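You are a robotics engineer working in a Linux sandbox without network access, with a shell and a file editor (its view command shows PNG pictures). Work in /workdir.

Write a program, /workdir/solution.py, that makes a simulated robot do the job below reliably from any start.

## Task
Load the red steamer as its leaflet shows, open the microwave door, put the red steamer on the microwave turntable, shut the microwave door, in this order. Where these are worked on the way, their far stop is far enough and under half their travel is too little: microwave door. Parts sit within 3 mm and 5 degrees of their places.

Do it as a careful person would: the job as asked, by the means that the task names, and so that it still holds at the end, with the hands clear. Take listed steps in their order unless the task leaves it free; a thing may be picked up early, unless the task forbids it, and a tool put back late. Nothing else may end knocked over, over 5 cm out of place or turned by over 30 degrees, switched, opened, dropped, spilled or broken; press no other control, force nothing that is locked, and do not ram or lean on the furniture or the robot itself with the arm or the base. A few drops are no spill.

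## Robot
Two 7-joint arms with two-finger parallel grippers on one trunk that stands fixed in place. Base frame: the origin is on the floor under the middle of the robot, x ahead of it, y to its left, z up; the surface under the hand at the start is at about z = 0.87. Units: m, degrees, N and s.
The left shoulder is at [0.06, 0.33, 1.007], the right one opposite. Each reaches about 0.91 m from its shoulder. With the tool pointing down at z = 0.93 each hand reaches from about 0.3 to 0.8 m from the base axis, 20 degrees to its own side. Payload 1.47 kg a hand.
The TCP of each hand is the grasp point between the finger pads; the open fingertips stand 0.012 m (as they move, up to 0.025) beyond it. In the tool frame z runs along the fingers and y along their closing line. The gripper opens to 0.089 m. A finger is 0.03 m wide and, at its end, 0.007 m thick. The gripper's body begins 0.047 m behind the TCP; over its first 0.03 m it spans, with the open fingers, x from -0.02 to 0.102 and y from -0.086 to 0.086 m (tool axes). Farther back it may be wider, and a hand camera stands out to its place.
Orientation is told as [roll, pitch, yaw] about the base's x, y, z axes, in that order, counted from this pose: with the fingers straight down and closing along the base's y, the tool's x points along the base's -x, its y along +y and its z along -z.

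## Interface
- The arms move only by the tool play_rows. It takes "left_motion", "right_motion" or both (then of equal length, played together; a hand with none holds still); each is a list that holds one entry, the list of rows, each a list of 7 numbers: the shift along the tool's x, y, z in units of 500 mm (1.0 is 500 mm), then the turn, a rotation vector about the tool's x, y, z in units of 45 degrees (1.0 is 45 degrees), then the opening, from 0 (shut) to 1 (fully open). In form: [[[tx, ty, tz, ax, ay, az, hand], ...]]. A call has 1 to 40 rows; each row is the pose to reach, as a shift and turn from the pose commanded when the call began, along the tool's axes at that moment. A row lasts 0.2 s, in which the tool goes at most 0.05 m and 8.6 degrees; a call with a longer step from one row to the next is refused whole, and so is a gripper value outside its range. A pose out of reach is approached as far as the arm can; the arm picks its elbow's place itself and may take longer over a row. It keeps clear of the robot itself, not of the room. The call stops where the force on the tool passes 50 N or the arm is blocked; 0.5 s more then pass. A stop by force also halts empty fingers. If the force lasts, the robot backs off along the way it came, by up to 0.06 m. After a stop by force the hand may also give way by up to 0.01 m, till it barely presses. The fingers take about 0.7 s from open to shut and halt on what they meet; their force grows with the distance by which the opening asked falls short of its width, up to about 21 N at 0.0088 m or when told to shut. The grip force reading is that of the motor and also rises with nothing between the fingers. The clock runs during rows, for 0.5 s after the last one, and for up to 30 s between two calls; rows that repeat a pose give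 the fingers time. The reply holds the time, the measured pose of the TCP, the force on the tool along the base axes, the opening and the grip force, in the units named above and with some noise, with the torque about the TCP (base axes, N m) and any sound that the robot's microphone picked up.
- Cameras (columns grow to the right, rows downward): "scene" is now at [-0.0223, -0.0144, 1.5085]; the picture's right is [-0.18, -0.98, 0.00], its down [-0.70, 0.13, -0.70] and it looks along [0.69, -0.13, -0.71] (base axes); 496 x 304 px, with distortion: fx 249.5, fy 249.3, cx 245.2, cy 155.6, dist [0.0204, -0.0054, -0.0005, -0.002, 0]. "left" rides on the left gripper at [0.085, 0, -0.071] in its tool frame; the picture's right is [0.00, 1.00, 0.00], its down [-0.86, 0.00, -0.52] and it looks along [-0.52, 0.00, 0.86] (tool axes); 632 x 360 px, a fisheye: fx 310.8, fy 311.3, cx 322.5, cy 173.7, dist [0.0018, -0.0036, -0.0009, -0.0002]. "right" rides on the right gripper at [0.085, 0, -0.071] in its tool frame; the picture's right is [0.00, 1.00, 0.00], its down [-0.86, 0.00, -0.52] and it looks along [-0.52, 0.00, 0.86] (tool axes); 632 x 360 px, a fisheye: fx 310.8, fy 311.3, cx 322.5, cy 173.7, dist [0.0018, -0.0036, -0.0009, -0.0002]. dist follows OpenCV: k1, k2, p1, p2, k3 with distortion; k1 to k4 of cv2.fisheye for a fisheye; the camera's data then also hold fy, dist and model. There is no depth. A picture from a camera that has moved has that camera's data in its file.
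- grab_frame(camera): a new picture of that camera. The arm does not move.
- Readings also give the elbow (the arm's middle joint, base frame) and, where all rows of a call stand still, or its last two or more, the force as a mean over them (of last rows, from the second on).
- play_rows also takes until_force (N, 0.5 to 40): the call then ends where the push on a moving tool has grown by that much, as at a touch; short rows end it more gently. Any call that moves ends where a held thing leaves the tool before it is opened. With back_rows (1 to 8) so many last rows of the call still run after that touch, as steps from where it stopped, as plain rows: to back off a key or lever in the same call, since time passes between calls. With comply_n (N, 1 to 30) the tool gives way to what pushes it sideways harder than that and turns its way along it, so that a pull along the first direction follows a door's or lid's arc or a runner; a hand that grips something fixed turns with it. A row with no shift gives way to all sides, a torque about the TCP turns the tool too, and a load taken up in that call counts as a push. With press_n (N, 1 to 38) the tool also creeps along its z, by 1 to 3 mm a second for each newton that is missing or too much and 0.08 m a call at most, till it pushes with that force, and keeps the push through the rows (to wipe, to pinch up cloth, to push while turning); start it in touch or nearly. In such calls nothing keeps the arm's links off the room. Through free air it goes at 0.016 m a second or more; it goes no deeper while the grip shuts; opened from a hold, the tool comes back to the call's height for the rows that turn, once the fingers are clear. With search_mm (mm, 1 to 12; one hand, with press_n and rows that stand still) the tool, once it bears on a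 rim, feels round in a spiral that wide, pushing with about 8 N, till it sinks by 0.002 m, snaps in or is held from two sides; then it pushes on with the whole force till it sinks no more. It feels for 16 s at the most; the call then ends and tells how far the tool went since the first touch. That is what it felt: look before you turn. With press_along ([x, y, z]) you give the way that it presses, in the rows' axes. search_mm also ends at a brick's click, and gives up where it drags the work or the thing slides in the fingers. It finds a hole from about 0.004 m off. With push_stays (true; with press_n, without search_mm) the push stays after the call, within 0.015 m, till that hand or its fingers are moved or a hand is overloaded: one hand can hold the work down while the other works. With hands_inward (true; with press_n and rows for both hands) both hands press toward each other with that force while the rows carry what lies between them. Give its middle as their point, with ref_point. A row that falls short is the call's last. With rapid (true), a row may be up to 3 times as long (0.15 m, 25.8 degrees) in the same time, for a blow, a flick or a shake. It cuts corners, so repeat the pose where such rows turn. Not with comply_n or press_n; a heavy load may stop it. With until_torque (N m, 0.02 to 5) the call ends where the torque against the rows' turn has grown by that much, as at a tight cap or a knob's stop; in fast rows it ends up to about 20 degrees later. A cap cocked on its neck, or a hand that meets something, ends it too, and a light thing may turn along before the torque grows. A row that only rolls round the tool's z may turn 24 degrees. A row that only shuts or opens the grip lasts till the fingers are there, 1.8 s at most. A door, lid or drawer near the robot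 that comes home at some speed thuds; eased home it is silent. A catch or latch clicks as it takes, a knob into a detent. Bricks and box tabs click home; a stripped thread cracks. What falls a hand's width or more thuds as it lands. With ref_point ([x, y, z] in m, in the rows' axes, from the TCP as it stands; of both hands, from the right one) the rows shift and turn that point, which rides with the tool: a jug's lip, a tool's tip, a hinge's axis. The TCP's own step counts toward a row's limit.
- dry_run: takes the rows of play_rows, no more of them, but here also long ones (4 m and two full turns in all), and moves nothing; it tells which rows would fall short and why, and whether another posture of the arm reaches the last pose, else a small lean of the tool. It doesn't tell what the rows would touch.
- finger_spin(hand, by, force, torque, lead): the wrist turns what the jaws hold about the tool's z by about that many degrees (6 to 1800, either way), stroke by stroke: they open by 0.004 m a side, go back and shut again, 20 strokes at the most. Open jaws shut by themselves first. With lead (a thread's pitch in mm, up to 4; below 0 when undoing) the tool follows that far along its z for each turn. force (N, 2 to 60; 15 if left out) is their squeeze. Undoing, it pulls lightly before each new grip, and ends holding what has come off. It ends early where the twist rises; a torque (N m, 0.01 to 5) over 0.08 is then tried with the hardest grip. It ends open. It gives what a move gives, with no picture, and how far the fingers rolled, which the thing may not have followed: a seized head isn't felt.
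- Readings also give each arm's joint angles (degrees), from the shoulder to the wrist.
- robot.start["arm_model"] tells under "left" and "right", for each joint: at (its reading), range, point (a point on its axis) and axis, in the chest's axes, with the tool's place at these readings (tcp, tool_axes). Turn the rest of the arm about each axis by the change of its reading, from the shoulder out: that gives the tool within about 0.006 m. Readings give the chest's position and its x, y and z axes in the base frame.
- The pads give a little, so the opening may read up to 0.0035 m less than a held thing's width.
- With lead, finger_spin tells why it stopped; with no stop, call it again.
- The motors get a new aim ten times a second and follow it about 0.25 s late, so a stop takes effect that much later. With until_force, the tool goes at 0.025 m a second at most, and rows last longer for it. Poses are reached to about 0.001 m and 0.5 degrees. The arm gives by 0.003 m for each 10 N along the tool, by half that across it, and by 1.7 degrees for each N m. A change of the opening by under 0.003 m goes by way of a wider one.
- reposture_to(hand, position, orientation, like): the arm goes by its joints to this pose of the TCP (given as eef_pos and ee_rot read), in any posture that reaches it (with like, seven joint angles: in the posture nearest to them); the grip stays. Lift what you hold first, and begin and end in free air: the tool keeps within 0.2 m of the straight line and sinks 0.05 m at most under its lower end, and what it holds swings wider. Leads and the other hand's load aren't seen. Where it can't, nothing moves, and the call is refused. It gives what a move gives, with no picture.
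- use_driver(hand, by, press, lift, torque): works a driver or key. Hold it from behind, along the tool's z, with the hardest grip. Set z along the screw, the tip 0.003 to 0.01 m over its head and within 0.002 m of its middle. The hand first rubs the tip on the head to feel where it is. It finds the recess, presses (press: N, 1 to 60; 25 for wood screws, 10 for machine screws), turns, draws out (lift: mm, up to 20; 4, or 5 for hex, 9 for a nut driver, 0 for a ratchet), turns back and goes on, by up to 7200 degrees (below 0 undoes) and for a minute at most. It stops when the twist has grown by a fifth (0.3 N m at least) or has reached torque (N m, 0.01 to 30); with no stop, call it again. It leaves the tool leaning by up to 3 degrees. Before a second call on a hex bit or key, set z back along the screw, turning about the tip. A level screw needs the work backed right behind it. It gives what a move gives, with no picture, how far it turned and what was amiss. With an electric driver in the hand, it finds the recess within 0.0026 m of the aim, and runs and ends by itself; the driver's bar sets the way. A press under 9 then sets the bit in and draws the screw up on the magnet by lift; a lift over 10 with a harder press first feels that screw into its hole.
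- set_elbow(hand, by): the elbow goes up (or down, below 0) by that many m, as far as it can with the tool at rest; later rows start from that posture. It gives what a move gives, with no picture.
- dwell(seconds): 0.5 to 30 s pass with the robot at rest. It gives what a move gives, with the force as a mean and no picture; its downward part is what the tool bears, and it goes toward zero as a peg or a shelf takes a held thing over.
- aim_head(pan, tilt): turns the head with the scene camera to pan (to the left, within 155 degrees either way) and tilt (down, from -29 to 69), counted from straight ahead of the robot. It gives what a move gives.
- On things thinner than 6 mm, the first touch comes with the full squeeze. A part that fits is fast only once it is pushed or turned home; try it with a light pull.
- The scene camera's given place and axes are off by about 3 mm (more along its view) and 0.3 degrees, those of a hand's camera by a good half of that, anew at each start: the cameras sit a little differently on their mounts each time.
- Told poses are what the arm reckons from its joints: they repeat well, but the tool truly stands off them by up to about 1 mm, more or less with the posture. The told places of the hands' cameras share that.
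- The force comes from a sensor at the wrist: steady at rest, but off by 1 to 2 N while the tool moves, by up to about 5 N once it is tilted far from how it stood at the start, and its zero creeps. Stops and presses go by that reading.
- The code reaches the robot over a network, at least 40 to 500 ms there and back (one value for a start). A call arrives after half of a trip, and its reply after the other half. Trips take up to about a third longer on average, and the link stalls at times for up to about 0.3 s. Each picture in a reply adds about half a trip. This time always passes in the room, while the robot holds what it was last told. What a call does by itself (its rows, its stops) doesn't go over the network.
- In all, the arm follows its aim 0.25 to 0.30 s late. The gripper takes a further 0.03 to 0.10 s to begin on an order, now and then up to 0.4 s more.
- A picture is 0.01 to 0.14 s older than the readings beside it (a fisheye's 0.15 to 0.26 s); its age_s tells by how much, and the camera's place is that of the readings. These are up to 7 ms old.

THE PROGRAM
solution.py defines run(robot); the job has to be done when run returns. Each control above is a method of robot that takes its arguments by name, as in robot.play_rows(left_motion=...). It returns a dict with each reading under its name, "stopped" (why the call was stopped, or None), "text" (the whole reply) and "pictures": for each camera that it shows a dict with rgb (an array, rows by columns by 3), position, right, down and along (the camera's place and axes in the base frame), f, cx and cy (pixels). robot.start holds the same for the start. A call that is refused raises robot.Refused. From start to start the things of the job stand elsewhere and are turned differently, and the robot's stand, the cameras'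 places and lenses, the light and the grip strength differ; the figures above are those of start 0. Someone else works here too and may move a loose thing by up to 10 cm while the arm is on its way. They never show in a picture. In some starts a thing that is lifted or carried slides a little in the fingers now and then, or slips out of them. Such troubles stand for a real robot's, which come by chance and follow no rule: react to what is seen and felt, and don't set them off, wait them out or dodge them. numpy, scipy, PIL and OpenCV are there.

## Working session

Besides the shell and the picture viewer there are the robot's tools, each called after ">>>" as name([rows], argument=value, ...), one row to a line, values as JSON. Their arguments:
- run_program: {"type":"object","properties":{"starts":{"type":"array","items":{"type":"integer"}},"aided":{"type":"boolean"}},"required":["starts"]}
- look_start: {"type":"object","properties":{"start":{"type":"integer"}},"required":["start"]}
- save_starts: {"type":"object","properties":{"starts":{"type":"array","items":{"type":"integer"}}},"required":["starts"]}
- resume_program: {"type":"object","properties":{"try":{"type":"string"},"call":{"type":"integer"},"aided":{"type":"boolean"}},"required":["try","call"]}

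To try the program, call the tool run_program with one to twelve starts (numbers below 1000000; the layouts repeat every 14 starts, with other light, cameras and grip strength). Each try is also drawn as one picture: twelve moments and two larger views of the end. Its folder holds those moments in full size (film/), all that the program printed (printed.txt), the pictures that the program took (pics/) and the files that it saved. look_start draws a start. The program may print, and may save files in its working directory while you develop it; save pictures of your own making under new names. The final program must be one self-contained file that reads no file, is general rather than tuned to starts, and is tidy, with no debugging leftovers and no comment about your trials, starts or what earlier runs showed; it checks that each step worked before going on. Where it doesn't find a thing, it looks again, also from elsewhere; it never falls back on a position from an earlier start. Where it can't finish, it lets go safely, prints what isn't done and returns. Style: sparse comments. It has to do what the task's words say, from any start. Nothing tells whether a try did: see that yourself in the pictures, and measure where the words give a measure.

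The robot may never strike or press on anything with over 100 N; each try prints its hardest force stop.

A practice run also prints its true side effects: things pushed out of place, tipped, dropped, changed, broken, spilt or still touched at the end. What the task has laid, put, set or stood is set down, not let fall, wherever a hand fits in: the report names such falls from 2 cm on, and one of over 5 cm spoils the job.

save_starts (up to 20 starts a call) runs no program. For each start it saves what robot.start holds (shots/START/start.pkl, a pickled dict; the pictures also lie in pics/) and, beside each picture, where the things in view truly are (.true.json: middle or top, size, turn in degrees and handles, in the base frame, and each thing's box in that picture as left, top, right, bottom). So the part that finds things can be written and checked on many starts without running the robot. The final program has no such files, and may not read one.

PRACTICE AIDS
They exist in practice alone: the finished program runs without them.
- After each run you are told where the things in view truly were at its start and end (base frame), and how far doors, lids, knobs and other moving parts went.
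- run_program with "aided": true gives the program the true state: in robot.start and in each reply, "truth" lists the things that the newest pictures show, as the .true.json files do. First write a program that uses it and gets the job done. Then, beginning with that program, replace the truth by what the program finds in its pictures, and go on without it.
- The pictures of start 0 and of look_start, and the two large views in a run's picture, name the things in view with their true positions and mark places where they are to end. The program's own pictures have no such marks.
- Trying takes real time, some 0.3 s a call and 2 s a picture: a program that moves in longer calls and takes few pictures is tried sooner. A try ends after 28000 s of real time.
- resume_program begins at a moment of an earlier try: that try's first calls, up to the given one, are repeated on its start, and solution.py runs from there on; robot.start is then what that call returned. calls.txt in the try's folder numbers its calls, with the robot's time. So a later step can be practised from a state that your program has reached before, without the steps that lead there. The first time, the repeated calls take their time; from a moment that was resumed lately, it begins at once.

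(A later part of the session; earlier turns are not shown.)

>>> run_program(starts=[181,182,183,184,185,186,187,188,189,190,191,192])

```text
start 181: the program ran to its end; ended at 960 s after 521 calls; force stops 0; side effects: none; picture: runs/045_start181/film.png
truly, at the start (base frame, m): red steamer middle [0.315, -0.273, 0.885], turned -75.0 degrees; green steamer basket middle [0.323, -0.488, 0.899], turned -93.0 degrees; corn piece middle [0.714, -0.168, 0.886], turned -38.0 degrees; corn piece middle [0.595, -0.183, 0.89], turned -39.0 degrees; corn piece middle [0.615, -0.256, 0.89], turned -90.0 degrees; corn piece middle [0.615, -0.317, 0.89], turned -90.0 degrees; white steamer basket middle [0.313, -0.658, 0.899], turned -93.0 degrees; dumpling middle [0.509, -0.186, 0.889], turned 114.0 degrees; dumpling middle [0.738, -0.369, 0.885], turned 132.0 degrees; dumpling middle [0.765, -0.241, 0.885], turned 123.0 degrees; dumpling middle [0.555, -0.317, 0.889], turned -90.0 degrees; red steamer lid middle [0.302, -0.828, 0.888], turned -93.0 degrees; white vent plug middle [0.527, -0.256, 0.887], turned -101.0 degrees; microwave door middle [0.638, 0.254, 1.039], turned to 0.0 degrees (shut 0.0, open 100.0); power level key middle [0.615, 0.02, 1.096], slid to -0.0 (shut 0.0, open 0.001); one key middle [0.615, 0.034, 1.076], slid to -0.0 (shut 0.0, open 0.001)
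truly, at the end (base frame, m): red steamer middle [0.774, 0.25, 0.963], turned -66.0 degrees; green steamer basket middle [0.793, 0.259, 0.997], turned 24.0 degrees; white steamer basket middle [0.792, 0.26, 1.041], turned 114.0 degrees; red steamer lid middle [0.793, 0.26, 1.074], turned 114.0 degrees; white vent plug middle [0.793, 0.26, 1.089], turned 28.0 degrees; microwave door middle [0.638, 0.254, 1.039], turned to 0.0 degrees (shut 0.0, open 100.0); microwave turntable top [0.792, 0.257, 0.948], turned -90.0 degrees; long steamer tray middle [0.313, -0.658, 0.876], turned -93.0 degrees; mug middle [0.545, -0.58, 0.917], turned 160.0 degrees; mug middle [0.53, -0.44, 0.917], turned -125.0 degrees; cereal bowl middle [0.565, -0.75, 0.904], turned -90.0 degrees
truly, parts that move: microwave door turns from 0 (shut) to 100 (open) degrees: 0 at the start, 0 to 99.3 on the way, 0 at the end; power level key slides from 0 (shut) to 1 (open) mm: -0 at the start, -0 to -0 on the way, -0 at the end; one key slides from 0 (shut) to 1 (open) mm: -0 at the start, -0 to -0 on the way, -0 at the end; reheat key slides from 0 (shut) to 1 (open) mm: -0 at the start, -0 to -0 on the way, -0 at the end; hot drink key slides from 0 (shut) to 1 (open) mm: -0 at the start, -0 to -0 on the way, -0 at the end; four key slides from 0 (shut) to 1 (open) mm: -0 at the start, -0 to -0 on the way, -0 at the end; nine key slides from 0 (shut) to 1 (open) mm: -0 at the start, -0 to -0 on the way, -0 at the end; eight key slides from 0 (shut) to 1 (open) mm: -0 at the start, -0 to -0 on the way, -0 at the end
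Done.

start 182: the program ran to its end; ended at 1006 s after 552 calls; force stops 0; side effects: none; picture: runs/045_start182/film.png
truly, at the start (base frame, m): red steamer middle [0.321, -0.358, 0.885], turned 101.0 degrees; green steamer basket middle [0.296, -0.562, 0.899], turned -87.0 degrees; corn piece middle [0.527, -0.173, 0.886], turned 15.0 degrees; corn piece middle [0.74, -0.422, 0.886], turned 59.0 degrees; corn piece middle [0.615, -0.356, 0.89], turned -90.0 degrees; corn piece middle [0.593, -0.422, 0.89], turned 123.0 degrees; white steamer basket middle [0.313, -0.725, 0.899], turned -180.0 degrees; dumpling middle [0.623, -0.231, 0.889], turned 147.0 degrees; dumpling middle [0.514, -0.25, 0.889], turned -25.0 degrees; dumpling middle [0.555, -0.356, 0.889], turned -90.0 degrees; dumpling middle [0.527, -0.414, 0.889], turned -109.0 degrees; red steamer lid middle [0.314, -0.902, 0.888], turned -87.0 degrees; white vent plug middle [0.501, -0.311, 0.887], turned 140.0 degrees; microwave door middle [0.638, 0.154, 1.039], turned to 0.0 degrees (shut 0.0, open 100.0); microwave turntable top [0.792, 0.157, 0.948], turned -90.0 degrees; power level key middle [0.615, -0.08, 1.096], slid to -0.0 (shut 0.0, open 0.001)
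truly, at the end (base frame, m): red steamer middle [0.771, 0.148, 0.963], turned -67.0 degrees; green steamer basket middle [0.791, 0.155, 0.997], turned 113.0 degrees; corn piece middle [0.749, 0.172, 0.998], turned -172.0 degrees; corn piece middle [0.809, 0.199, 0.998], turned 143.0 degrees; corn piece middle [0.774, 0.112, 0.998], turned -22.0 degrees; corn piece middle [0.834, 0.138, 0.998], turned -109.0 degrees; white steamer basket middle [0.792, 0.155, 1.041], turned 23.0 degrees; dumpling middle [0.81, 0.198, 1.041], turned -160.0 degrees; dumpling middle [0.836, 0.137, 1.041], turned 119.0 degrees; dumpling middle [0.749, 0.173, 1.041], turned 69.0 degrees; dumpling middle [0.775, 0.112, 1.041], turned -86.0 degrees; white vent plug middle [0.793, 0.155, 1.089], turned -106.0 degrees; microwave door middle [0.638, 0.154, 1.039], turned to 0.0 degrees (shut 0.0, open 100.0); long steamer tray middle [0.305, -0.732, 0.876], turned -87.0 degrees; mug middle [0.53, -0.54, 0.917], turned -125.0 degrees; mug middle [0.545, -0.68, 0.917], turned 160.0 degrees
truly, parts that move: microwave door turns from 0 (shut) to 100 (open) degrees: 0 at the start, 0 to 98.8 on the way, 0 at the end; power level key slides from 0 (shut) to 1 (open) mm: -0 at the start, -0 to -0 on the way, -0 at the end; reheat key slides from 0 (shut) to 1 (open) mm: -0 at the start, -0 to -0 on the way, -0 at the end; hot drink key slides from 0 (shut) to 1 (open) mm: -0 at the start, -0 to -0 on the way, -0 at the end; one key slides from 0 (shut) to 1 (open) mm: -0 at the start, -0 to -0 on the way, -0 at the end; seven key slides from 0 (shut) to 1 (open) mm: -0 at the start, -0 to -0 on the way, -0 at the end; oats key slides from 0 (shut) to 1 (open) mm: -0 at the start, -0 to -0 on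 the way, -0 at the end; steam veg key slides from 0 (shut) to 1 (open) mm: -0 at the start, -0 to -0 on the way, -0 at the end
Done.

start 183: the program ran to its end; ended at 926 s after 517 calls; force stops 0; side effects: none; picture: runs/045_start183/film.png
truly, at the start (base frame, m): red steamer middle [0.343, -0.339, 0.885], turned -88.0 degrees; green steamer basket middle [0.347, -0.526, 0.899], turned -92.0 degrees; corn piece middle [0.489, -0.245, 0.89], turned 23.0 degrees; corn piece middle [0.625, -0.258, 0.89], turned -32.0 degrees; corn piece middle [0.624, -0.381, 0.89], turned -40.0 degrees; corn piece middle [0.668, -0.476, 0.886], turned -90.0 degrees; white steamer basket middle [0.342, -0.696, 0.899], turned -92.0 degrees; dumpling middle [0.555, -0.234, 0.889], turned -90.0 degrees; dumpling middle [0.555, -0.295, 0.889], turned -90.0 degrees; dumpling middle [0.734, -0.308, 0.885], turned -170.0 degrees; dumpling middle [0.555, -0.417, 0.889], turned -90.0 degrees; red steamer lid middle [0.337, -0.866, 0.888], turned -92.0 degrees; white vent plug middle [0.485, -0.314, 0.887], turned 17.0 degrees; microwave door middle [0.638, 0.154, 1.039], turned to 0.0 degrees (shut 0.0, open 100.0); one key middle [0.615, -0.066, 1.076], slid to -0.0 (shut 0.0, open 0.001); power level key middle [0.615, -0.08, 1.096], slid to -0.0 (shut 0.0, open 0.001)
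truly, at the end (base frame, m): red steamer middle [0.773, 0.148, 0.963], turned -67.0 degrees; green steamer basket middle [0.793, 0.157, 0.997], turned 23.0 degrees; corn piece middle [0.775, 0.114, 0.998], turned 76.0 degrees; corn piece middle [0.812, 0.2, 0.998], turned 35.0 degrees; corn piece middle [0.837, 0.139, 0.998], turned 118.0 degrees; corn piece middle [0.751, 0.175, 0.998], turned 127.0 degrees; white steamer basket middle [0.793, 0.157, 1.041], turned 113.0 degrees; dumpling middle [0.811, 0.201, 1.041], turned -37.0 degrees; dumpling middle [0.75, 0.175, 1.041], turned 54.0 degrees; dumpling middle [0.837, 0.139, 1.041], turned 23.0 degrees; white vent plug middle [0.793, 0.158, 1.089], turned 129.0 degrees; microwave door middle [0.638, 0.154, 1.039], turned to 0.0 degrees (shut 0.0, open 100.0); long steamer tray middle [0.342, -0.696, 0.876], turned -92.0 degrees; mug middle [0.53, -0.54, 0.917], turned -125.0 degrees; mug middle [0.545, -0.68, 0.917], turned 160.0 degrees
truly, parts that move: microwave door turns from 0 (shut) to 100 (open) degrees: 0 at the start, 0 to 99.3 on the way, 0 at the end; one key slides from 0 (shut) to 1 (open) mm: -0 at the start, -0 to -0 on the way, -0 at the end; power level key slides from 0 (shut) to 1 (open) mm: -0 at the start, -0 to -0 on the way, -0 at the end; reheat key slides from 0 (shut) to 1 (open) mm: -0 at the start, -0 to -0 on the way, -0 at the end; hot drink key slides from 0 (shut) to 1 (open) mm: -0 at the start, -0 to -0 on the way, -0 at the end; four key slides from 0 (shut) to 1 (open) mm: -0 at the start, -0 to -0 on the way, -0 at the end; eight key slides from 0 (shut) to 1 (open) mm: -0 at the start, -0 to -0 on the way, -0 at the end; seven key slides from 0 (shut) to 1 (open) mm: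 -0 at the start, -0 to -0 on the way, -0 at the end
Done.

start 184: the program ran to its end; ended at 1041 s after 517 calls; force stops 0; side effects: none; picture: runs/045_start184/film.png
truly, at the start (base frame, m): red steamer middle [0.347, -0.366, 0.885], turned -93.0 degrees; green steamer basket middle [0.368, -0.577, 0.899], turned 89.0 degrees; corn piece middle [0.737, -0.47, 0.886], turned -96.0 degrees; corn piece middle [0.748, -0.238, 0.886], turned -134.0 degrees; corn piece middle [0.615, -0.356, 0.89], turned -90.0 degrees; corn piece middle [0.615, -0.417, 0.89], turned -90.0 degrees; white steamer basket middle [0.347, -0.731, 0.899], turned -91.0 degrees; dumpling middle [0.527, -0.239, 0.889], turned 55.0 degrees; dumpling middle [0.739, -0.321, 0.885], turned -131.0 degrees; dumpling middle [0.555, -0.356, 0.889], turned -90.0 degrees; dumpling middle [0.555, -0.417, 0.889], turned -90.0 degrees; red steamer lid middle [0.345, -0.901, 0.888], turned -91.0 degrees; white vent plug middle [0.489, -0.177, 0.883], turned 132.0 degrees; microwave door middle [0.638, 0.154, 1.039], turned to 0.0 degrees (shut 0.0, open 100.0); one key middle [0.615, -0.066, 1.076], slid to -0.0 (shut 0.0, open 0.001); power level key middle [0.615, -0.08, 1.096], slid to -0.0 (shut 0.0, open 0.001)
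truly, at the end (base frame, m): red steamer middle [0.772, 0.151, 0.963], turned -67.0 degrees; green steamer basket middle [0.792, 0.158, 0.997], turned -157.0 degrees; corn piece middle [0.809, 0.202, 0.998], turned -13.0 degrees; corn piece middle [0.774, 0.115, 0.998], turned -21.0 degrees; corn piece middle [0.834, 0.14, 0.998], turned 128.0 degrees; white steamer basket middle [0.791, 0.157, 1.041], turned 113.0 degrees; dumpling middle [0.807, 0.201, 1.041], turned 108.0 degrees; dumpling middle [0.748, 0.174, 1.041], turned 83.0 degrees; dumpling middle [0.835, 0.14, 1.041], turned 23.0 degrees; white vent plug middle [0.791, 0.157, 1.089], turned -115.0 degrees; microwave door middle [0.638, 0.154, 1.039], turned to 0.0 degrees (shut 0.0, open 100.0); long steamer tray middle [0.347, -0.731, 0.876], turned -91.0 degrees; mug middle [0.53, -0.54, 0.917], turned -125.0 degrees; mug middle [0.545, -0.68, 0.917], turned 160.0 degrees
truly, parts that move: microwave door turns from 0 (shut) to 100 (open) degrees: 0 at the start, 0 to 99.4 on the way, 0 at the end; one key slides from 0 (shut) to 1 (open) mm: -0 at the start, -0 to -0 on the way, -0 at the end; power level key slides from 0 (shut) to 1 (open) mm: -0 at the start, -0 to -0 on the way, -0 at the end; reheat key slides from 0 (shut) to 1 (open) mm: -0 at the start, -0 to -0 on the way, -0 at the end; hot drink key slides from 0 (shut) to 1 (open) mm: -0 at the start, -0 to -0 on the way, -0 at the end; four key slides from 0 (shut) to 1 (open) mm: -0 at the start, -0 to -0 on the way, -0 at the end; eight key slides from 0 (shut) to 1 (open) mm: -0 at the start, -0 to -0 on the way, -0 at the end; seven key slides from 0 (shut) to 1 (open) mm: -0 at the start, -0 to -0 on the way, -0 at the end
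Done.

start 185: the program ran to its end; ended at 935 s after 513 calls; force stops 0; side effects: none; picture: runs/045_start185/film.png
truly, at the start (base frame, m): red steamer middle [0.298, -0.242, 0.885], turned -90.0 degrees; green steamer basket middle [0.314, -0.483, 0.899], turned -90.0 degrees; corn piece middle [0.611, -0.126, 0.89], turned -94.0 degrees; corn piece middle [0.607, -0.187, 0.89], turned -94.0 degrees; corn piece middle [0.543, -0.209, 0.89], turned -110.0 degrees; corn piece middle [0.702, -0.366, 0.886], turned -165.0 degrees; white steamer basket middle [0.315, -0.653, 0.899], turned -90.0 degrees; dumpling middle [0.551, -0.122, 0.889], turned -94.0 degrees; dumpling middle [0.726, -0.266, 0.885], turned -170.0 degrees; dumpling middle [0.701, -0.167, 0.885], turned 106.0 degrees; dumpling middle [0.601, -0.297, 0.889], turned -41.0 degrees; red steamer lid middle [0.316, -0.823, 0.888], turned -90.0 degrees; white vent plug middle [0.476, -0.112, 0.887], turned 168.0 degrees; microwave door middle [0.638, 0.254, 1.039], turned to 0.0 degrees (shut 0.0, open 100.0); microwave turntable top [0.792, 0.257, 0.948], turned -90.0 degrees; power level key middle [0.615, 0.02, 1.096], slid to -0.0 (shut 0.0, open 0.001)
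truly, at the end (base frame, m): red steamer middle [0.779, 0.251, 0.963], turned -64.0 degrees; green steamer basket middle [0.798, 0.261, 0.997], turned 26.0 degrees; white steamer basket middle [0.799, 0.262, 1.041], turned 116.0 degrees; red steamer lid middle [0.799, 0.262, 1.074], turned 116.0 degrees; white vent plug middle [0.799, 0.262, 1.089], turned -76.0 degrees; microwave door middle [0.638, 0.254, 1.039], turned to 0.0 degrees (shut 0.0, open 100.0); long steamer tray middle [0.315, -0.653, 0.876], turned -90.0 degrees; mug middle [0.545, -0.58, 0.917], turned 160.0 degrees; mug middle [0.53, -0.44, 0.917], turned -125.0 degrees; cereal bowl middle [0.565, -0.75, 0.904], turned -90.0 degrees
truly, parts that move: microwave door turns from 0 (shut) to 100 (open) degrees: 0 at the start, 0 to 99.1 on the way, 0 at the end; power level key slides from 0 (shut) to 1 (open) mm: -0 at the start, -0 to -0 on the way, -0 at the end; reheat key slides from 0 (shut) to 1 (open) mm: -0 at the start, -0 to -0 on the way, -0 at the end; hot drink key slides from 0 (shut) to 1 (open) mm: -0 at the start, -0 to -0 on the way, -0 at the end; one key slides from 0 (shut) to 1 (open) mm: -0 at the start, -0 to -0 on the way, -0 at the end; nine key slides from 0 (shut) to 1 (open) mm: -0 at the start, -0 to -0 on the way, -0 at the end; steam veg key slides from 0 (shut) to 1 (open) mm: -0 at the start, -0 to -0 on the way, -0 at the end; oats key slides from 0 (shut) to 1 (open) mm: -0 at the start, -0 to -0 on the way, -0 at the end
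Done.

start 186: the program ran to its end; ended at 932 s after 525 calls; force stops 0; side effects: none; picture: runs/045_start186/film.png
truly, at the start (base frame, m): red steamer middle [0.297, -0.345, 0.885], turned -88.0 degrees; green steamer basket middle [0.299, -0.535, 0.899], turned -89.0 degrees; corn piece middle [0.724, -0.371, 0.886], turned -103.0 degrees; corn piece middle [0.613, -0.294, 0.89], turned -90.0 degrees; corn piece middle [0.738, -0.226, 0.886], turned 54.0 degrees; corn piece middle [0.493, -0.43, 0.89], turned 78.0 degrees; white steamer basket middle [0.302, -0.705, 0.899], turned -89.0 degrees; dumpling middle [0.553, -0.233, 0.889], turned -90.0 degrees; dumpling middle [0.553, -0.294, 0.889], turned -90.0 degrees; dumpling middle [0.737, -0.459, 0.885], turned 115.0 degrees; dumpling middle [0.553, -0.416, 0.889], turned -90.0 degrees; red steamer lid middle [0.304, -0.875, 0.888], turned -89.0 degrees; white vent plug middle [0.536, -0.341, 0.887], turned -90.0 degrees; microwave door middle [0.638, 0.154, 1.039], turned to 0.0 degrees (shut 0.0, open 100.0); power level key middle [0.615, -0.08, 1.096], slid to -0.0 (shut 0.0, open 0.001); one key middle [0.615, -0.066, 1.076], slid to -0.0 (shut 0.0, open 0.001)
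truly, at the end (base frame, m): red steamer middle [0.77, 0.144, 0.963], turned -67.0 degrees; green steamer basket middle [0.79, 0.153, 0.997], turned 113.0 degrees; corn piece middle [0.808, 0.195, 0.998], turned -35.0 degrees; corn piece middle [0.834, 0.135, 0.998], turned 68.0 degrees; corn piece middle [0.748, 0.171, 0.998], turned -178.0 degrees; corn piece middle [0.773, 0.11, 0.998], turned 173.0 degrees; white steamer basket middle [0.791, 0.153, 1.041], turned 113.0 degrees; dumpling middle [0.809, 0.196, 1.041], turned -37.0 degrees; dumpling middle [0.748, 0.171, 1.041], turned 23.0 degrees; dumpling middle [0.774, 0.111, 1.041], turned 17.0 degrees; dumpling middle [0.834, 0.135, 1.041], turned 23.0 degrees; white vent plug middle [0.792, 0.153, 1.089], turned 23.0 degrees; microwave door middle [0.638, 0.154, 1.039], turned to 0.0 degrees (shut 0.0, open 100.0); long steamer tray middle [0.302, -0.705, 0.876], turned -89.0 degrees; mug middle [0.53, -0.54, 0.917], turned -125.0 degrees; mug middle [0.545, -0.68, 0.917], turned 160.0 degrees
truly, parts that move: microwave door turns from 0 (shut) to 100 (open) degrees: 0 at the start, 0 to 99.4 on the way, 0 at the end; power level key slides from 0 (shut) to 1 (open) mm: -0 at the start, -0 to -0 on the way, -0 at the end; one key slides from 0 (shut) to 1 (open) mm: -0 at the start, -0 to -0 on the way, -0 at the end; reheat key slides from 0 (shut) to 1 (open) mm: -0 at the start, -0 to -0 on the way, -0 at the end; hot drink key slides from 0 (shut) to 1 (open) mm: -0 at the start, -0 to -0 on the way, -0 at the end; four key slides from 0 (shut) to 1 (open) mm: -0 at the start, -0 to -0 on the way, -0 at the end; eight key slides from 0 (shut) to 1 (open) mm: -0 at the start, -0 to -0 on the way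, -0 at the end; seven key slides from 0 (shut) to 1 (open) mm: -0 at the start, -0 to -0 on the way, -0 at the end
Done.

start 187: the program ran to its end; ended at 1056 s after 573 calls; force stops 0; side effects: none; picture: runs/045_start187/film.png
truly, at the start (base frame, m): red steamer middle [0.327, -0.304, 0.885], turned -93.0 degrees; green steamer basket middle [0.304, -0.481, 0.899], turned -91.0 degrees; corn piece middle [0.487, -0.293, 0.89], turned 25.0 degrees; corn piece middle [0.635, -0.141, 0.89], turned 150.0 degrees; corn piece middle [0.753, -0.215, 0.886], turned -157.0 degrees; corn piece middle [0.634, -0.321, 0.89], turned 17.0 degrees; white steamer basket middle [0.301, -0.651, 0.899], turned -91.0 degrees; dumpling middle [0.555, -0.134, 0.889], turned -90.0 degrees; dumpling middle [0.555, -0.195, 0.889], turned -90.0 degrees; dumpling middle [0.623, -0.228, 0.889], turned 165.0 degrees; dumpling middle [0.737, -0.301, 0.885], turned 14.0 degrees; red steamer lid middle [0.298, -0.821, 0.888], turned -91.0 degrees; white vent plug middle [0.474, -0.193, 0.887], turned 27.0 degrees; microwave door middle [0.638, 0.254, 1.039], turned to 0.0 degrees (shut 0.0, open 100.0); long steamer tray middle [0.301, -0.651, 0.875], turned -91.0 degrees; power level key middle [0.615, 0.02, 1.096], slid to -0.0 (shut 0.0, open 0.001)
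truly, at the end (base frame, m): red steamer middle [0.77, 0.249, 0.963], turned -66.0 degrees; green steamer basket middle [0.79, 0.258, 0.997], turned 23.0 degrees; white steamer basket middle [0.79, 0.257, 1.041], turned 113.0 degrees; red steamer lid middle [0.791, 0.257, 1.074], turned 113.0 degrees; white vent plug middle [0.791, 0.257, 1.089], turned 155.0 degrees; microwave door middle [0.638, 0.254, 1.039], turned to 0.0 degrees (shut 0.0, open 100.0); long steamer tray middle [0.301, -0.651, 0.876], turned -91.0 degrees; mug middle [0.545, -0.58, 0.917], turned 160.0 degrees; mug middle [0.53, -0.44, 0.917], turned -125.0 degrees; cereal bowl middle [0.565, -0.75, 0.904], turned -90.0 degrees
truly, parts that move: microwave door turns from 0 (shut) to 100 (open) degrees: 0 at the start, 0 to 99.1 on the way, 0 at the end; power level key slides from 0 (shut) to 1 (open) mm: -0 at the start, -0 to -0 on the way, -0 at the end; hot drink key slides from 0 (shut) to 1 (open) mm: -0 at the start, -0 to -0 on the way, -0 at the end; reheat key slides from 0 (shut) to 1 (open) mm: -0 at the start, -0 to -0 on the way, -0 at the end; one key slides from 0 (shut) to 1 (open) mm: -0 at the start, -0 to -0 on the way, -0 at the end; four key slides from 0 (shut) to 1 (open) mm: -0 at the start, -0 to -0 on the way, -0 at the end; nine key slides from 0 (shut) to 1 (open) mm: -0 at the start, -0 to -0 on the way, -0 at the end; eight key slides from 0 (shut) to 1 (open) mm: -0 at the start, -0 to -0 on the way, -0 at the end
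Done.

start 188: the program ran to its end; ended at 939 s after 514 calls; force stops 0; side effects: none; picture: runs/045_start188/film.png
truly, at the start (base frame, m): red steamer middle [0.321, -0.249, 0.885], turned -91.0 degrees; green steamer basket middle [0.303, -0.441, 0.899], turned -87.0 degrees; corn piece middle [0.493, -0.123, 0.89], turned 126.0 degrees; corn piece middle [0.743, -0.261, 0.886], turned 169.0 degrees; corn piece middle [0.495, -0.322, 0.89], turned 12.0 degrees; corn piece middle [0.615, -0.317, 0.89], turned -90.0 degrees; white steamer basket middle [0.299, -0.598, 0.899], turned 93.0 degrees; dumpling middle [0.555, -0.134, 0.889], turned -90.0 degrees; dumpling middle [0.705, -0.187, 0.885], turned -10.0 degrees; dumpling middle [0.575, -0.222, 0.889], turned 18.0 degrees; dumpling middle [0.555, -0.317, 0.889], turned -90.0 degrees; red steamer lid middle [0.323, -0.78, 0.888], turned -87.0 degrees; white vent plug middle [0.63, -0.142, 0.887], turned -48.0 degrees; microwave door middle [0.638, 0.254, 1.039], turned to 0.0 degrees (shut 0.0, open 100.0); power level key middle [0.615, 0.02, 1.096], slid to -0.0 (shut 0.0, open 0.001); reheat key middle [0.614, -0.017, 1.094], slid to -0.0 (shut 0.0, open 0.001)
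truly, at the end (base frame, m): red steamer middle [0.773, 0.248, 0.963], turned -67.0 degrees; green steamer basket middle [0.792, 0.256, 0.997], turned 23.0 degrees; white steamer basket middle [0.792, 0.257, 1.041], turned -67.0 degrees; red steamer lid middle [0.792, 0.256, 1.074], turned 113.0 degrees; white vent plug middle [0.792, 0.256, 1.089], turned 81.0 degrees; microwave door middle [0.638, 0.254, 1.039], turned to 0.0 degrees (shut 0.0, open 100.0); long steamer tray middle [0.313, -0.61, 0.876], turned -87.0 degrees; mug middle [0.545, -0.58, 0.917], turned 160.0 degrees; mug middle [0.53, -0.44, 0.917], turned -125.0 degrees; cereal bowl middle [0.565, -0.75, 0.904], turned -90.0 degrees
truly, parts that move: microwave door turns from 0 (shut) to 100 (open) degrees: 0 at the start, 0 to 99.5 on the way, 0 at the end; power level key slides from 0 (shut) to 1 (open) mm: -0 at the start, -0 to -0 on the way, -0 at the end; reheat key slides from 0 (shut) to 1 (open) mm: -0 at the start, -0 to -0 on the way, -0 at the end; hot drink key slides from 0 (shut) to 1 (open) mm: -0 at the start, -0 to -0 on the way, -0 at the end; one key slides from 0 (shut) to 1 (open) mm: -0 at the start, -0 to -0 on the way, -0 at the end; four key slides from 0 (shut) to 1 (open) mm: -0 at the start, -0 to -0 on the way, -0 at the end; nine key slides from 0 (shut) to 1 (open) mm: -0 at the start, -0 to -0 on the way, -0 at the end; six key slides from 0 (shut) to 1 (open) mm: -0 at the start, -0 to -0 on the way, -0 at the end
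Done.

start 189: the program ran to its end; ended at 1119 s after 586 calls; force stops 0; side effects: none; picture: runs/045_start189/film.png
truly, at the start (base frame, m): red steamer middle [0.355, -0.241, 0.885], turned -91.0 degrees; green steamer basket middle [0.363, -0.424, 0.899], turned -89.0 degrees; corn piece middle [0.732, -0.201, 0.886], turned 77.0 degrees; corn piece middle [0.681, -0.125, 0.89], turned -165.0 degrees; corn piece middle [0.792, -0.087, 0.886], turned -46.0 degrees; corn piece middle [0.742, -0.33, 0.886], turned -175.0 degrees; white steamer basket middle [0.367, -0.594, 0.899], turned -89.0 degrees; dumpling middle [0.56, -0.103, 0.889], turned 66.0 degrees; dumpling middle [0.751, -0.269, 0.885], turned 106.0 degrees; dumpling middle [0.571, -0.192, 0.889], turned 50.0 degrees; dumpling middle [0.605, -0.267, 0.889], turned -90.0 degrees; red steamer lid middle [0.371, -0.764, 0.888], turned -89.0 degrees; white vent plug middle [0.5, -0.266, 0.883], turned 63.0 degrees; microwave door middle [0.688, 0.304, 1.039], turned to 0.0 degrees (shut 0.0, open 100.0); microwave turntable top [0.842, 0.307, 0.948], turned -90.0 degrees; power level key middle [0.665, 0.07, 1.096], slid to -0.0 (shut 0.0, open 0.001)
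truly, at the end (base frame, m): red steamer middle [0.82, 0.296, 0.963], turned -66.0 degrees; green steamer basket middle [0.84, 0.305, 0.997], turned 24.0 degrees; white steamer basket middle [0.841, 0.305, 1.041], turned 114.0 degrees; red steamer lid middle [0.842, 0.304, 1.074], turned 114.0 degrees; white vent plug middle [0.842, 0.304, 1.089], turned -168.0 degrees; microwave door middle [0.688, 0.304, 1.039], turned to 0.0 degrees (shut 0.0, open 100.0); long steamer tray middle [0.367, -0.594, 0.876], turned -89.0 degrees; mug middle [0.595, -0.53, 0.917], turned 160.0 degrees; cereal bowl middle [0.615, -0.7, 0.904], turned -90.0 degrees; mug middle [0.58, -0.39, 0.917], turned -125.0 degrees
truly, parts that move: microwave door turns from 0 (shut) to 100 (open) degrees: 0 at the start, 0 to 99.2 on the way, 0 at the end; power level key slides from 0 (shut) to 1 (open) mm: -0 at the start, -0 to -0 on the way, -0 at the end; reheat key slides from 0 (shut) to 1 (open) mm: -0 at the start, -0 to -0 on the way, -0 at the end; hot drink key slides from 0 (shut) to 1 (open) mm: -0 at the start, -0 to -0 on the way, -0 at the end; one key slides from 0 (shut) to 1 (open) mm: -0 at the start, -0 to -0 on the way, -0 at the end; nine key slides from 0 (shut) to 1 (open) mm: -0 at the start, -0 to -0 on the way, -0 at the end; oats key slides from 0 (shut) to 1 (open) mm: -0 at the start, -0 to -0 on the way, -0 at the end; steam veg key slides from 0 (shut) to 1 (open) mm: -0 at the start, -0 to -0 on the way, -0 at the end
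Done.

start 190: the program ran to its end; ended at 994 s after 519 calls; force stops 0; side effects: none; picture: runs/045_start190/film.png
truly, at the start (base frame, m): red steamer middle [0.334, -0.265, 0.885], turned -87.0 degrees; green steamer basket middle [0.292, -0.451, 0.899], turned -89.0 degrees; corn piece middle [0.492, -0.289, 0.89], turned 131.0 degrees; corn piece middle [0.73, -0.107, 0.886], turned 37.0 degrees; corn piece middle [0.636, -0.323, 0.89], turned -150.0 degrees; corn piece middle [0.75, -0.31, 0.886], turned 67.0 degrees; white steamer basket middle [0.295, -0.621, 0.899], turned -89.0 degrees; dumpling middle [0.555, -0.134, 0.889], turned -90.0 degrees; dumpling middle [0.555, -0.195, 0.889], turned -90.0 degrees; dumpling middle [0.718, -0.188, 0.885], turned -55.0 degrees; dumpling middle [0.555, -0.317, 0.889], turned -90.0 degrees; red steamer lid middle [0.298, -0.791, 0.888], turned -89.0 degrees; white vent plug middle [0.515, -0.083, 0.883], turned -113.0 degrees; microwave door middle [0.638, 0.254, 1.039], turned to 0.0 degrees (shut 0.0, open 100.0); power level key middle [0.615, 0.02, 1.096], slid to -0.0 (shut 0.0, open 0.001); reheat key middle [0.614, -0.017, 1.094], slid to -0.0 (shut 0.0, open 0.001)
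truly, at the end (base frame, m): red steamer middle [0.775, 0.248, 0.963], turned -66.0 degrees; green steamer basket middle [0.795, 0.257, 0.997], turned 24.0 degrees; white steamer basket middle [0.796, 0.256, 1.041], turned 114.0 degrees; red steamer lid middle [0.797, 0.256, 1.074], turned 114.0 degrees; white vent plug middle [0.797, 0.256, 1.089], turned -29.0 degrees; microwave door middle [0.638, 0.254, 1.039], turned to 0.0 degrees (shut 0.0, open 100.0); long steamer tray middle [0.295, -0.621, 0.876], turned -89.0 degrees; mug middle [0.545, -0.58, 0.917], turned 160.0 degrees; mug middle [0.53, -0.44, 0.917], turned -125.0 degrees; cereal bowl middle [0.565, -0.75, 0.904], turned -90.0 degrees
truly, parts that move: microwave door turns from 0 (shut) to 100 (open) degrees: 0 at the start, 0 to 99.2 on the way, 0 at the end; power level key slides from 0 (shut) to 1 (open) mm: -0 at the start, -0 to -0 on the way, -0 at the end; reheat key slides from 0 (shut) to 1 (open) mm: -0 at the start, -0 to -0 on the way, -0 at the end; hot drink key slides from 0 (shut) to 1 (open) mm: -0 at the start, -0 to -0 on the way, -0 at the end; one key slides from 0 (shut) to 1 (open) mm: -0 at the start, -0 to -0 on the way, -0 at the end; four key slides from 0 (shut) to 1 (open) mm: -0 at the start, -0 to -0 on the way, -0 at the end; nine key slides from 0 (shut) to 1 (open) mm: -0 at the start, -0 to -0 on the way, -0 at the end; eight key slides from 0 (shut) to 1 (open) mm: -0 at the start, -0 to -0 on the way, -0 at the end
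Done.

start 191: the program ran to its end; ended at 993 s after 542 calls; force stops 0; side effects: none; picture: runs/045_start191/film.png
truly, at the start (base frame, m): red steamer middle [0.343, -0.473, 0.885], turned -93.0 degrees; green steamer basket middle [0.318, -0.698, 0.899], turned -90.0 degrees; corn piece middle [0.717, -0.415, 0.886], turned 164.0 degrees; corn piece middle [0.615, -0.447, 0.89], turned 141.0 degrees; corn piece middle [0.745, -0.545, 0.886], turned 56.0 degrees; corn piece middle [0.615, -0.517, 0.89], turned -90.0 degrees; white steamer basket middle [0.317, -0.868, 0.899], turned -90.0 degrees; dumpling middle [0.751, -0.318, 0.885], turned 41.0 degrees; dumpling middle [0.555, -0.395, 0.889], turned -90.0 degrees; dumpling middle [0.555, -0.456, 0.889], turned -90.0 degrees; dumpling middle [0.555, -0.517, 0.889], turned -90.0 degrees; red steamer lid middle [0.316, -1.038, 0.888], turned -90.0 degrees; white vent plug middle [0.546, -0.332, 0.887], turned -169.0 degrees; microwave door middle [0.638, 0.054, 1.039], turned to 0.0 degrees (shut 0.0, open 100.0); microwave turntable top [0.792, 0.057, 0.948], turned -90.0 degrees; reheat key middle [0.614, -0.217, 1.094], slid to -0.0 (shut 0.0, open 0.001)
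truly, at the end (base frame, m): red steamer middle [0.774, 0.047, 0.963], turned -67.0 degrees; green steamer basket middle [0.795, 0.055, 0.997], turned 114.0 degrees; corn piece middle [0.839, 0.038, 0.998], turned 143.0 degrees; corn piece middle [0.812, 0.099, 0.998], turned -135.0 degrees; corn piece middle [0.778, 0.011, 0.998], turned -41.0 degrees; corn piece middle [0.751, 0.072, 0.998], turned 69.0 degrees; white steamer basket middle [0.795, 0.054, 1.041], turned 114.0 degrees; dumpling middle [0.837, 0.037, 1.041], turned 69.0 degrees; dumpling middle [0.779, 0.01, 1.041], turned -6.0 degrees; dumpling middle [0.752, 0.07, 1.041], turned 113.0 degrees; white vent plug middle [0.795, 0.054, 1.089], turned -71.0 degrees; microwave door middle [0.638, 0.054, 1.039], turned to 0.0 degrees (shut 0.0, open 100.0); microwave turntable top [0.792, 0.057, 0.948], turned -90.0 degrees; mug middle [0.53, -0.64, 0.917], turned -125.0 degrees; mug middle [0.545, -0.78, 0.917], turned 160.0 degrees; long steamer tray middle [0.317, -0.868, 0.876], turned -90.0 degrees
truly, parts that move: microwave door turns from 0 (shut) to 100 (open) degrees: 0 at the start, 0 to 99.6 on the way, 0 at the end; reheat key slides from 0 (shut) to 1 (open) mm: -0 at the start, -0 to -0 on the way, -0 at the end; hot drink key slides from 0 (shut) to 1 (open) mm: -0 at the start, -0 to -0 on the way, -0 at the end; one key slides from 0 (shut) to 1 (open) mm: -0 at the start, -0 to -0 on the way, -0 at the end; four key slides from 0 (shut) to 1 (open) mm: -0 at the start, -0 to -0 on the way, -0 at the end; power level key slides from 0 (shut) to 1 (open) mm: -0 at the start, -0 to -0 on the way, -0 at the end; seven key slides from 0 (shut) to 1 (open) mm: -0 at the start, -0 to -0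 on the way, -0 at the end; ready meal key slides from 0 (shut) to 1 (open) mm: -0 at the start, -0 to -0 on the way, -0 at the end
Done.

start 192: the program ran to its end; ended at 1034 s after 498 calls; force stops 0; side effects: none; picture: runs/045_start192/film.png
truly, at the start (base frame, m): red steamer middle [0.355, -0.295, 0.885], turned -3.0 degrees; green steamer basket middle [0.391, -0.502, 0.899], turned -92.0 degrees; corn piece middle [0.559, -0.124, 0.886], turned 126.0 degrees; corn piece middle [0.767, -0.254, 0.886], turned -126.0 degrees; corn piece middle [0.544, -0.368, 0.89], turned 156.0 degrees; corn piece middle [0.665, -0.367, 0.89], turned -90.0 degrees; white steamer basket middle [0.386, -0.672, 0.899], turned -92.0 degrees; dumpling middle [0.605, -0.184, 0.889], turned -90.0 degrees; dumpling middle [0.605, -0.245, 0.889], turned -90.0 degrees; dumpling middle [0.605, -0.306, 0.889], turned -90.0 degrees; dumpling middle [0.605, -0.367, 0.889], turned -90.0 degrees; red steamer lid middle [0.381, -0.842, 0.888], turned -92.0 degrees; white vent plug middle [0.535, -0.206, 0.887], turned -29.0 degrees; microwave door middle [0.688, 0.204, 1.039], turned to 0.0 degrees (shut 0.0, open 100.0); power level key middle [0.665, -0.03, 1.096], slid to -0.0 (shut 0.0, open 0.001); one key middle [0.665, -0.016, 1.076], slid to -0.0 (shut 0.0, open 0.001)
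truly, at the end (base frame, m): red steamer middle [0.819, 0.2, 0.963], turned -67.0 degrees; green steamer basket middle [0.839, 0.208, 0.997], turned 23.0 degrees; corn piece middle [0.797, 0.225, 0.998], turned -63.0 degrees; corn piece middle [0.883, 0.191, 0.998], turned 74.0 degrees; corn piece middle [0.822, 0.164, 0.998], turned -21.0 degrees; white steamer basket middle [0.84, 0.208, 1.041], turned 113.0 degrees; dumpling middle [0.857, 0.251, 1.041], turned -36.0 degrees; dumpling middle [0.884, 0.191, 1.041], turned 82.0 degrees; dumpling middle [0.797, 0.225, 1.041], turned 37.0 degrees; dumpling middle [0.823, 0.164, 1.041], turned -67.0 degrees; red steamer lid middle [0.84, 0.208, 1.074], turned 113.0 degrees; white vent plug middle [0.84, 0.208, 1.089], turned 84.0 degrees; microwave door middle [0.688, 0.204, 1.039], turned to 0.0 degrees (shut 0.0, open 100.0); long steamer tray middle [0.386, -0.672, 0.876], turned -92.0 degrees; mug middle [0.595, -0.63, 0.917], turned 160.0 degrees; mug middle [0.58, -0.49, 0.917], turned -125.0 degrees
truly, parts that move: microwave door turns from 0 (shut) to 100 (open) degrees: 0 at the start, 0 to 99 on the way, 0 at the end; power level key slides from 0 (shut) to 1 (open) mm: -0 at the start, -0 to -0 on the way, -0 at the end; one key slides from 0 (shut) to 1 (open) mm: -0 at the start, -0 to -0 on the way, -0 at the end; reheat key slides from 0 (shut) to 1 (open) mm: -0 at the start, -0 to -0 on the way, -0 at the end; hot drink key slides from 0 (shut) to 1 (open) mm: -0 at the start, -0 to -0 on the way, -0 at the end; four key slides from 0 (shut) to 1 (open) mm: -0 at the start, -0 to -0 on the way, -0 at the end; eight key slides from 0 (shut) to 1 (open) mm: -0 at the start, -0 to -0 on the way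, -0 at the end; five key slides from 0 (shut) to 1 (open) mm: -0 at the start, -0 to -0 on the way, -0 at the end
Done.
```

View /workdir/runs/045_start185/film.png

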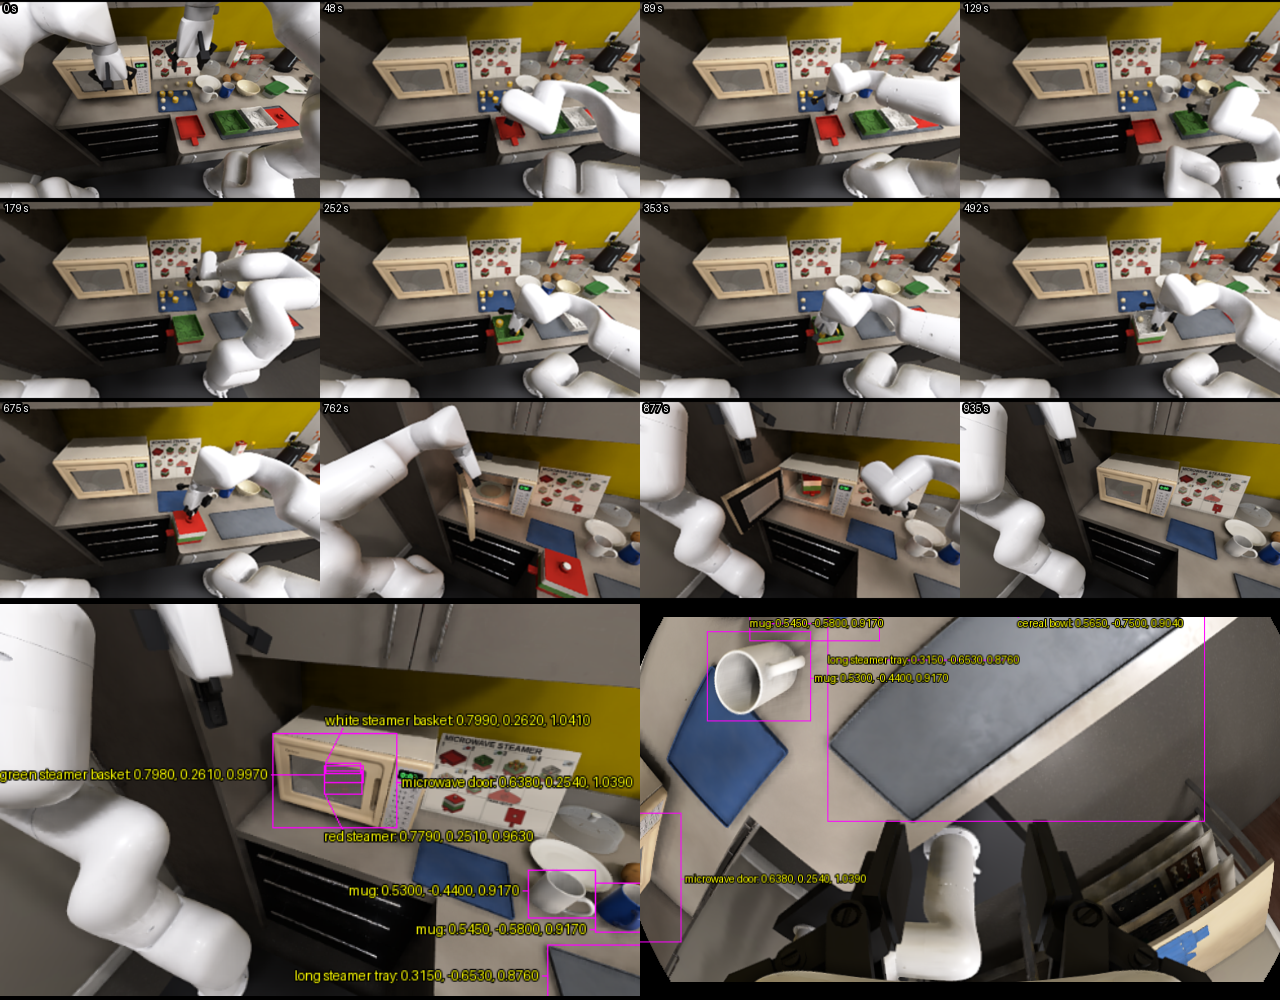

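```bash
cd /workdir && ls runs/045_start185 && ls runs/045_start185/pics | head -8 && ls runs/045_start185/pics | wc -l && head -5 runs/045_start185/calls.txt && tail -5 runs/045_start185/calls.txt
```

```text
calls.txt
film
film.png
pics
printed.txt
solution.py
000_left.json
000_left.png
000_right.json
000_right.png
000_scene.json
000_scene.png
004_right.json
004_right.png
168
1 11.1 s reposture_to
2 14.9 s reposture_to
3 15.1 s grab_frame
4 16.9 s reposture_to
5 18.6 s reposture_to
509 928.7 s play_rows
510 930.0 s play_rows
511 931.6 s reposture_to
512 934.9 s reposture_to
513 935.0 s grab_frame
```

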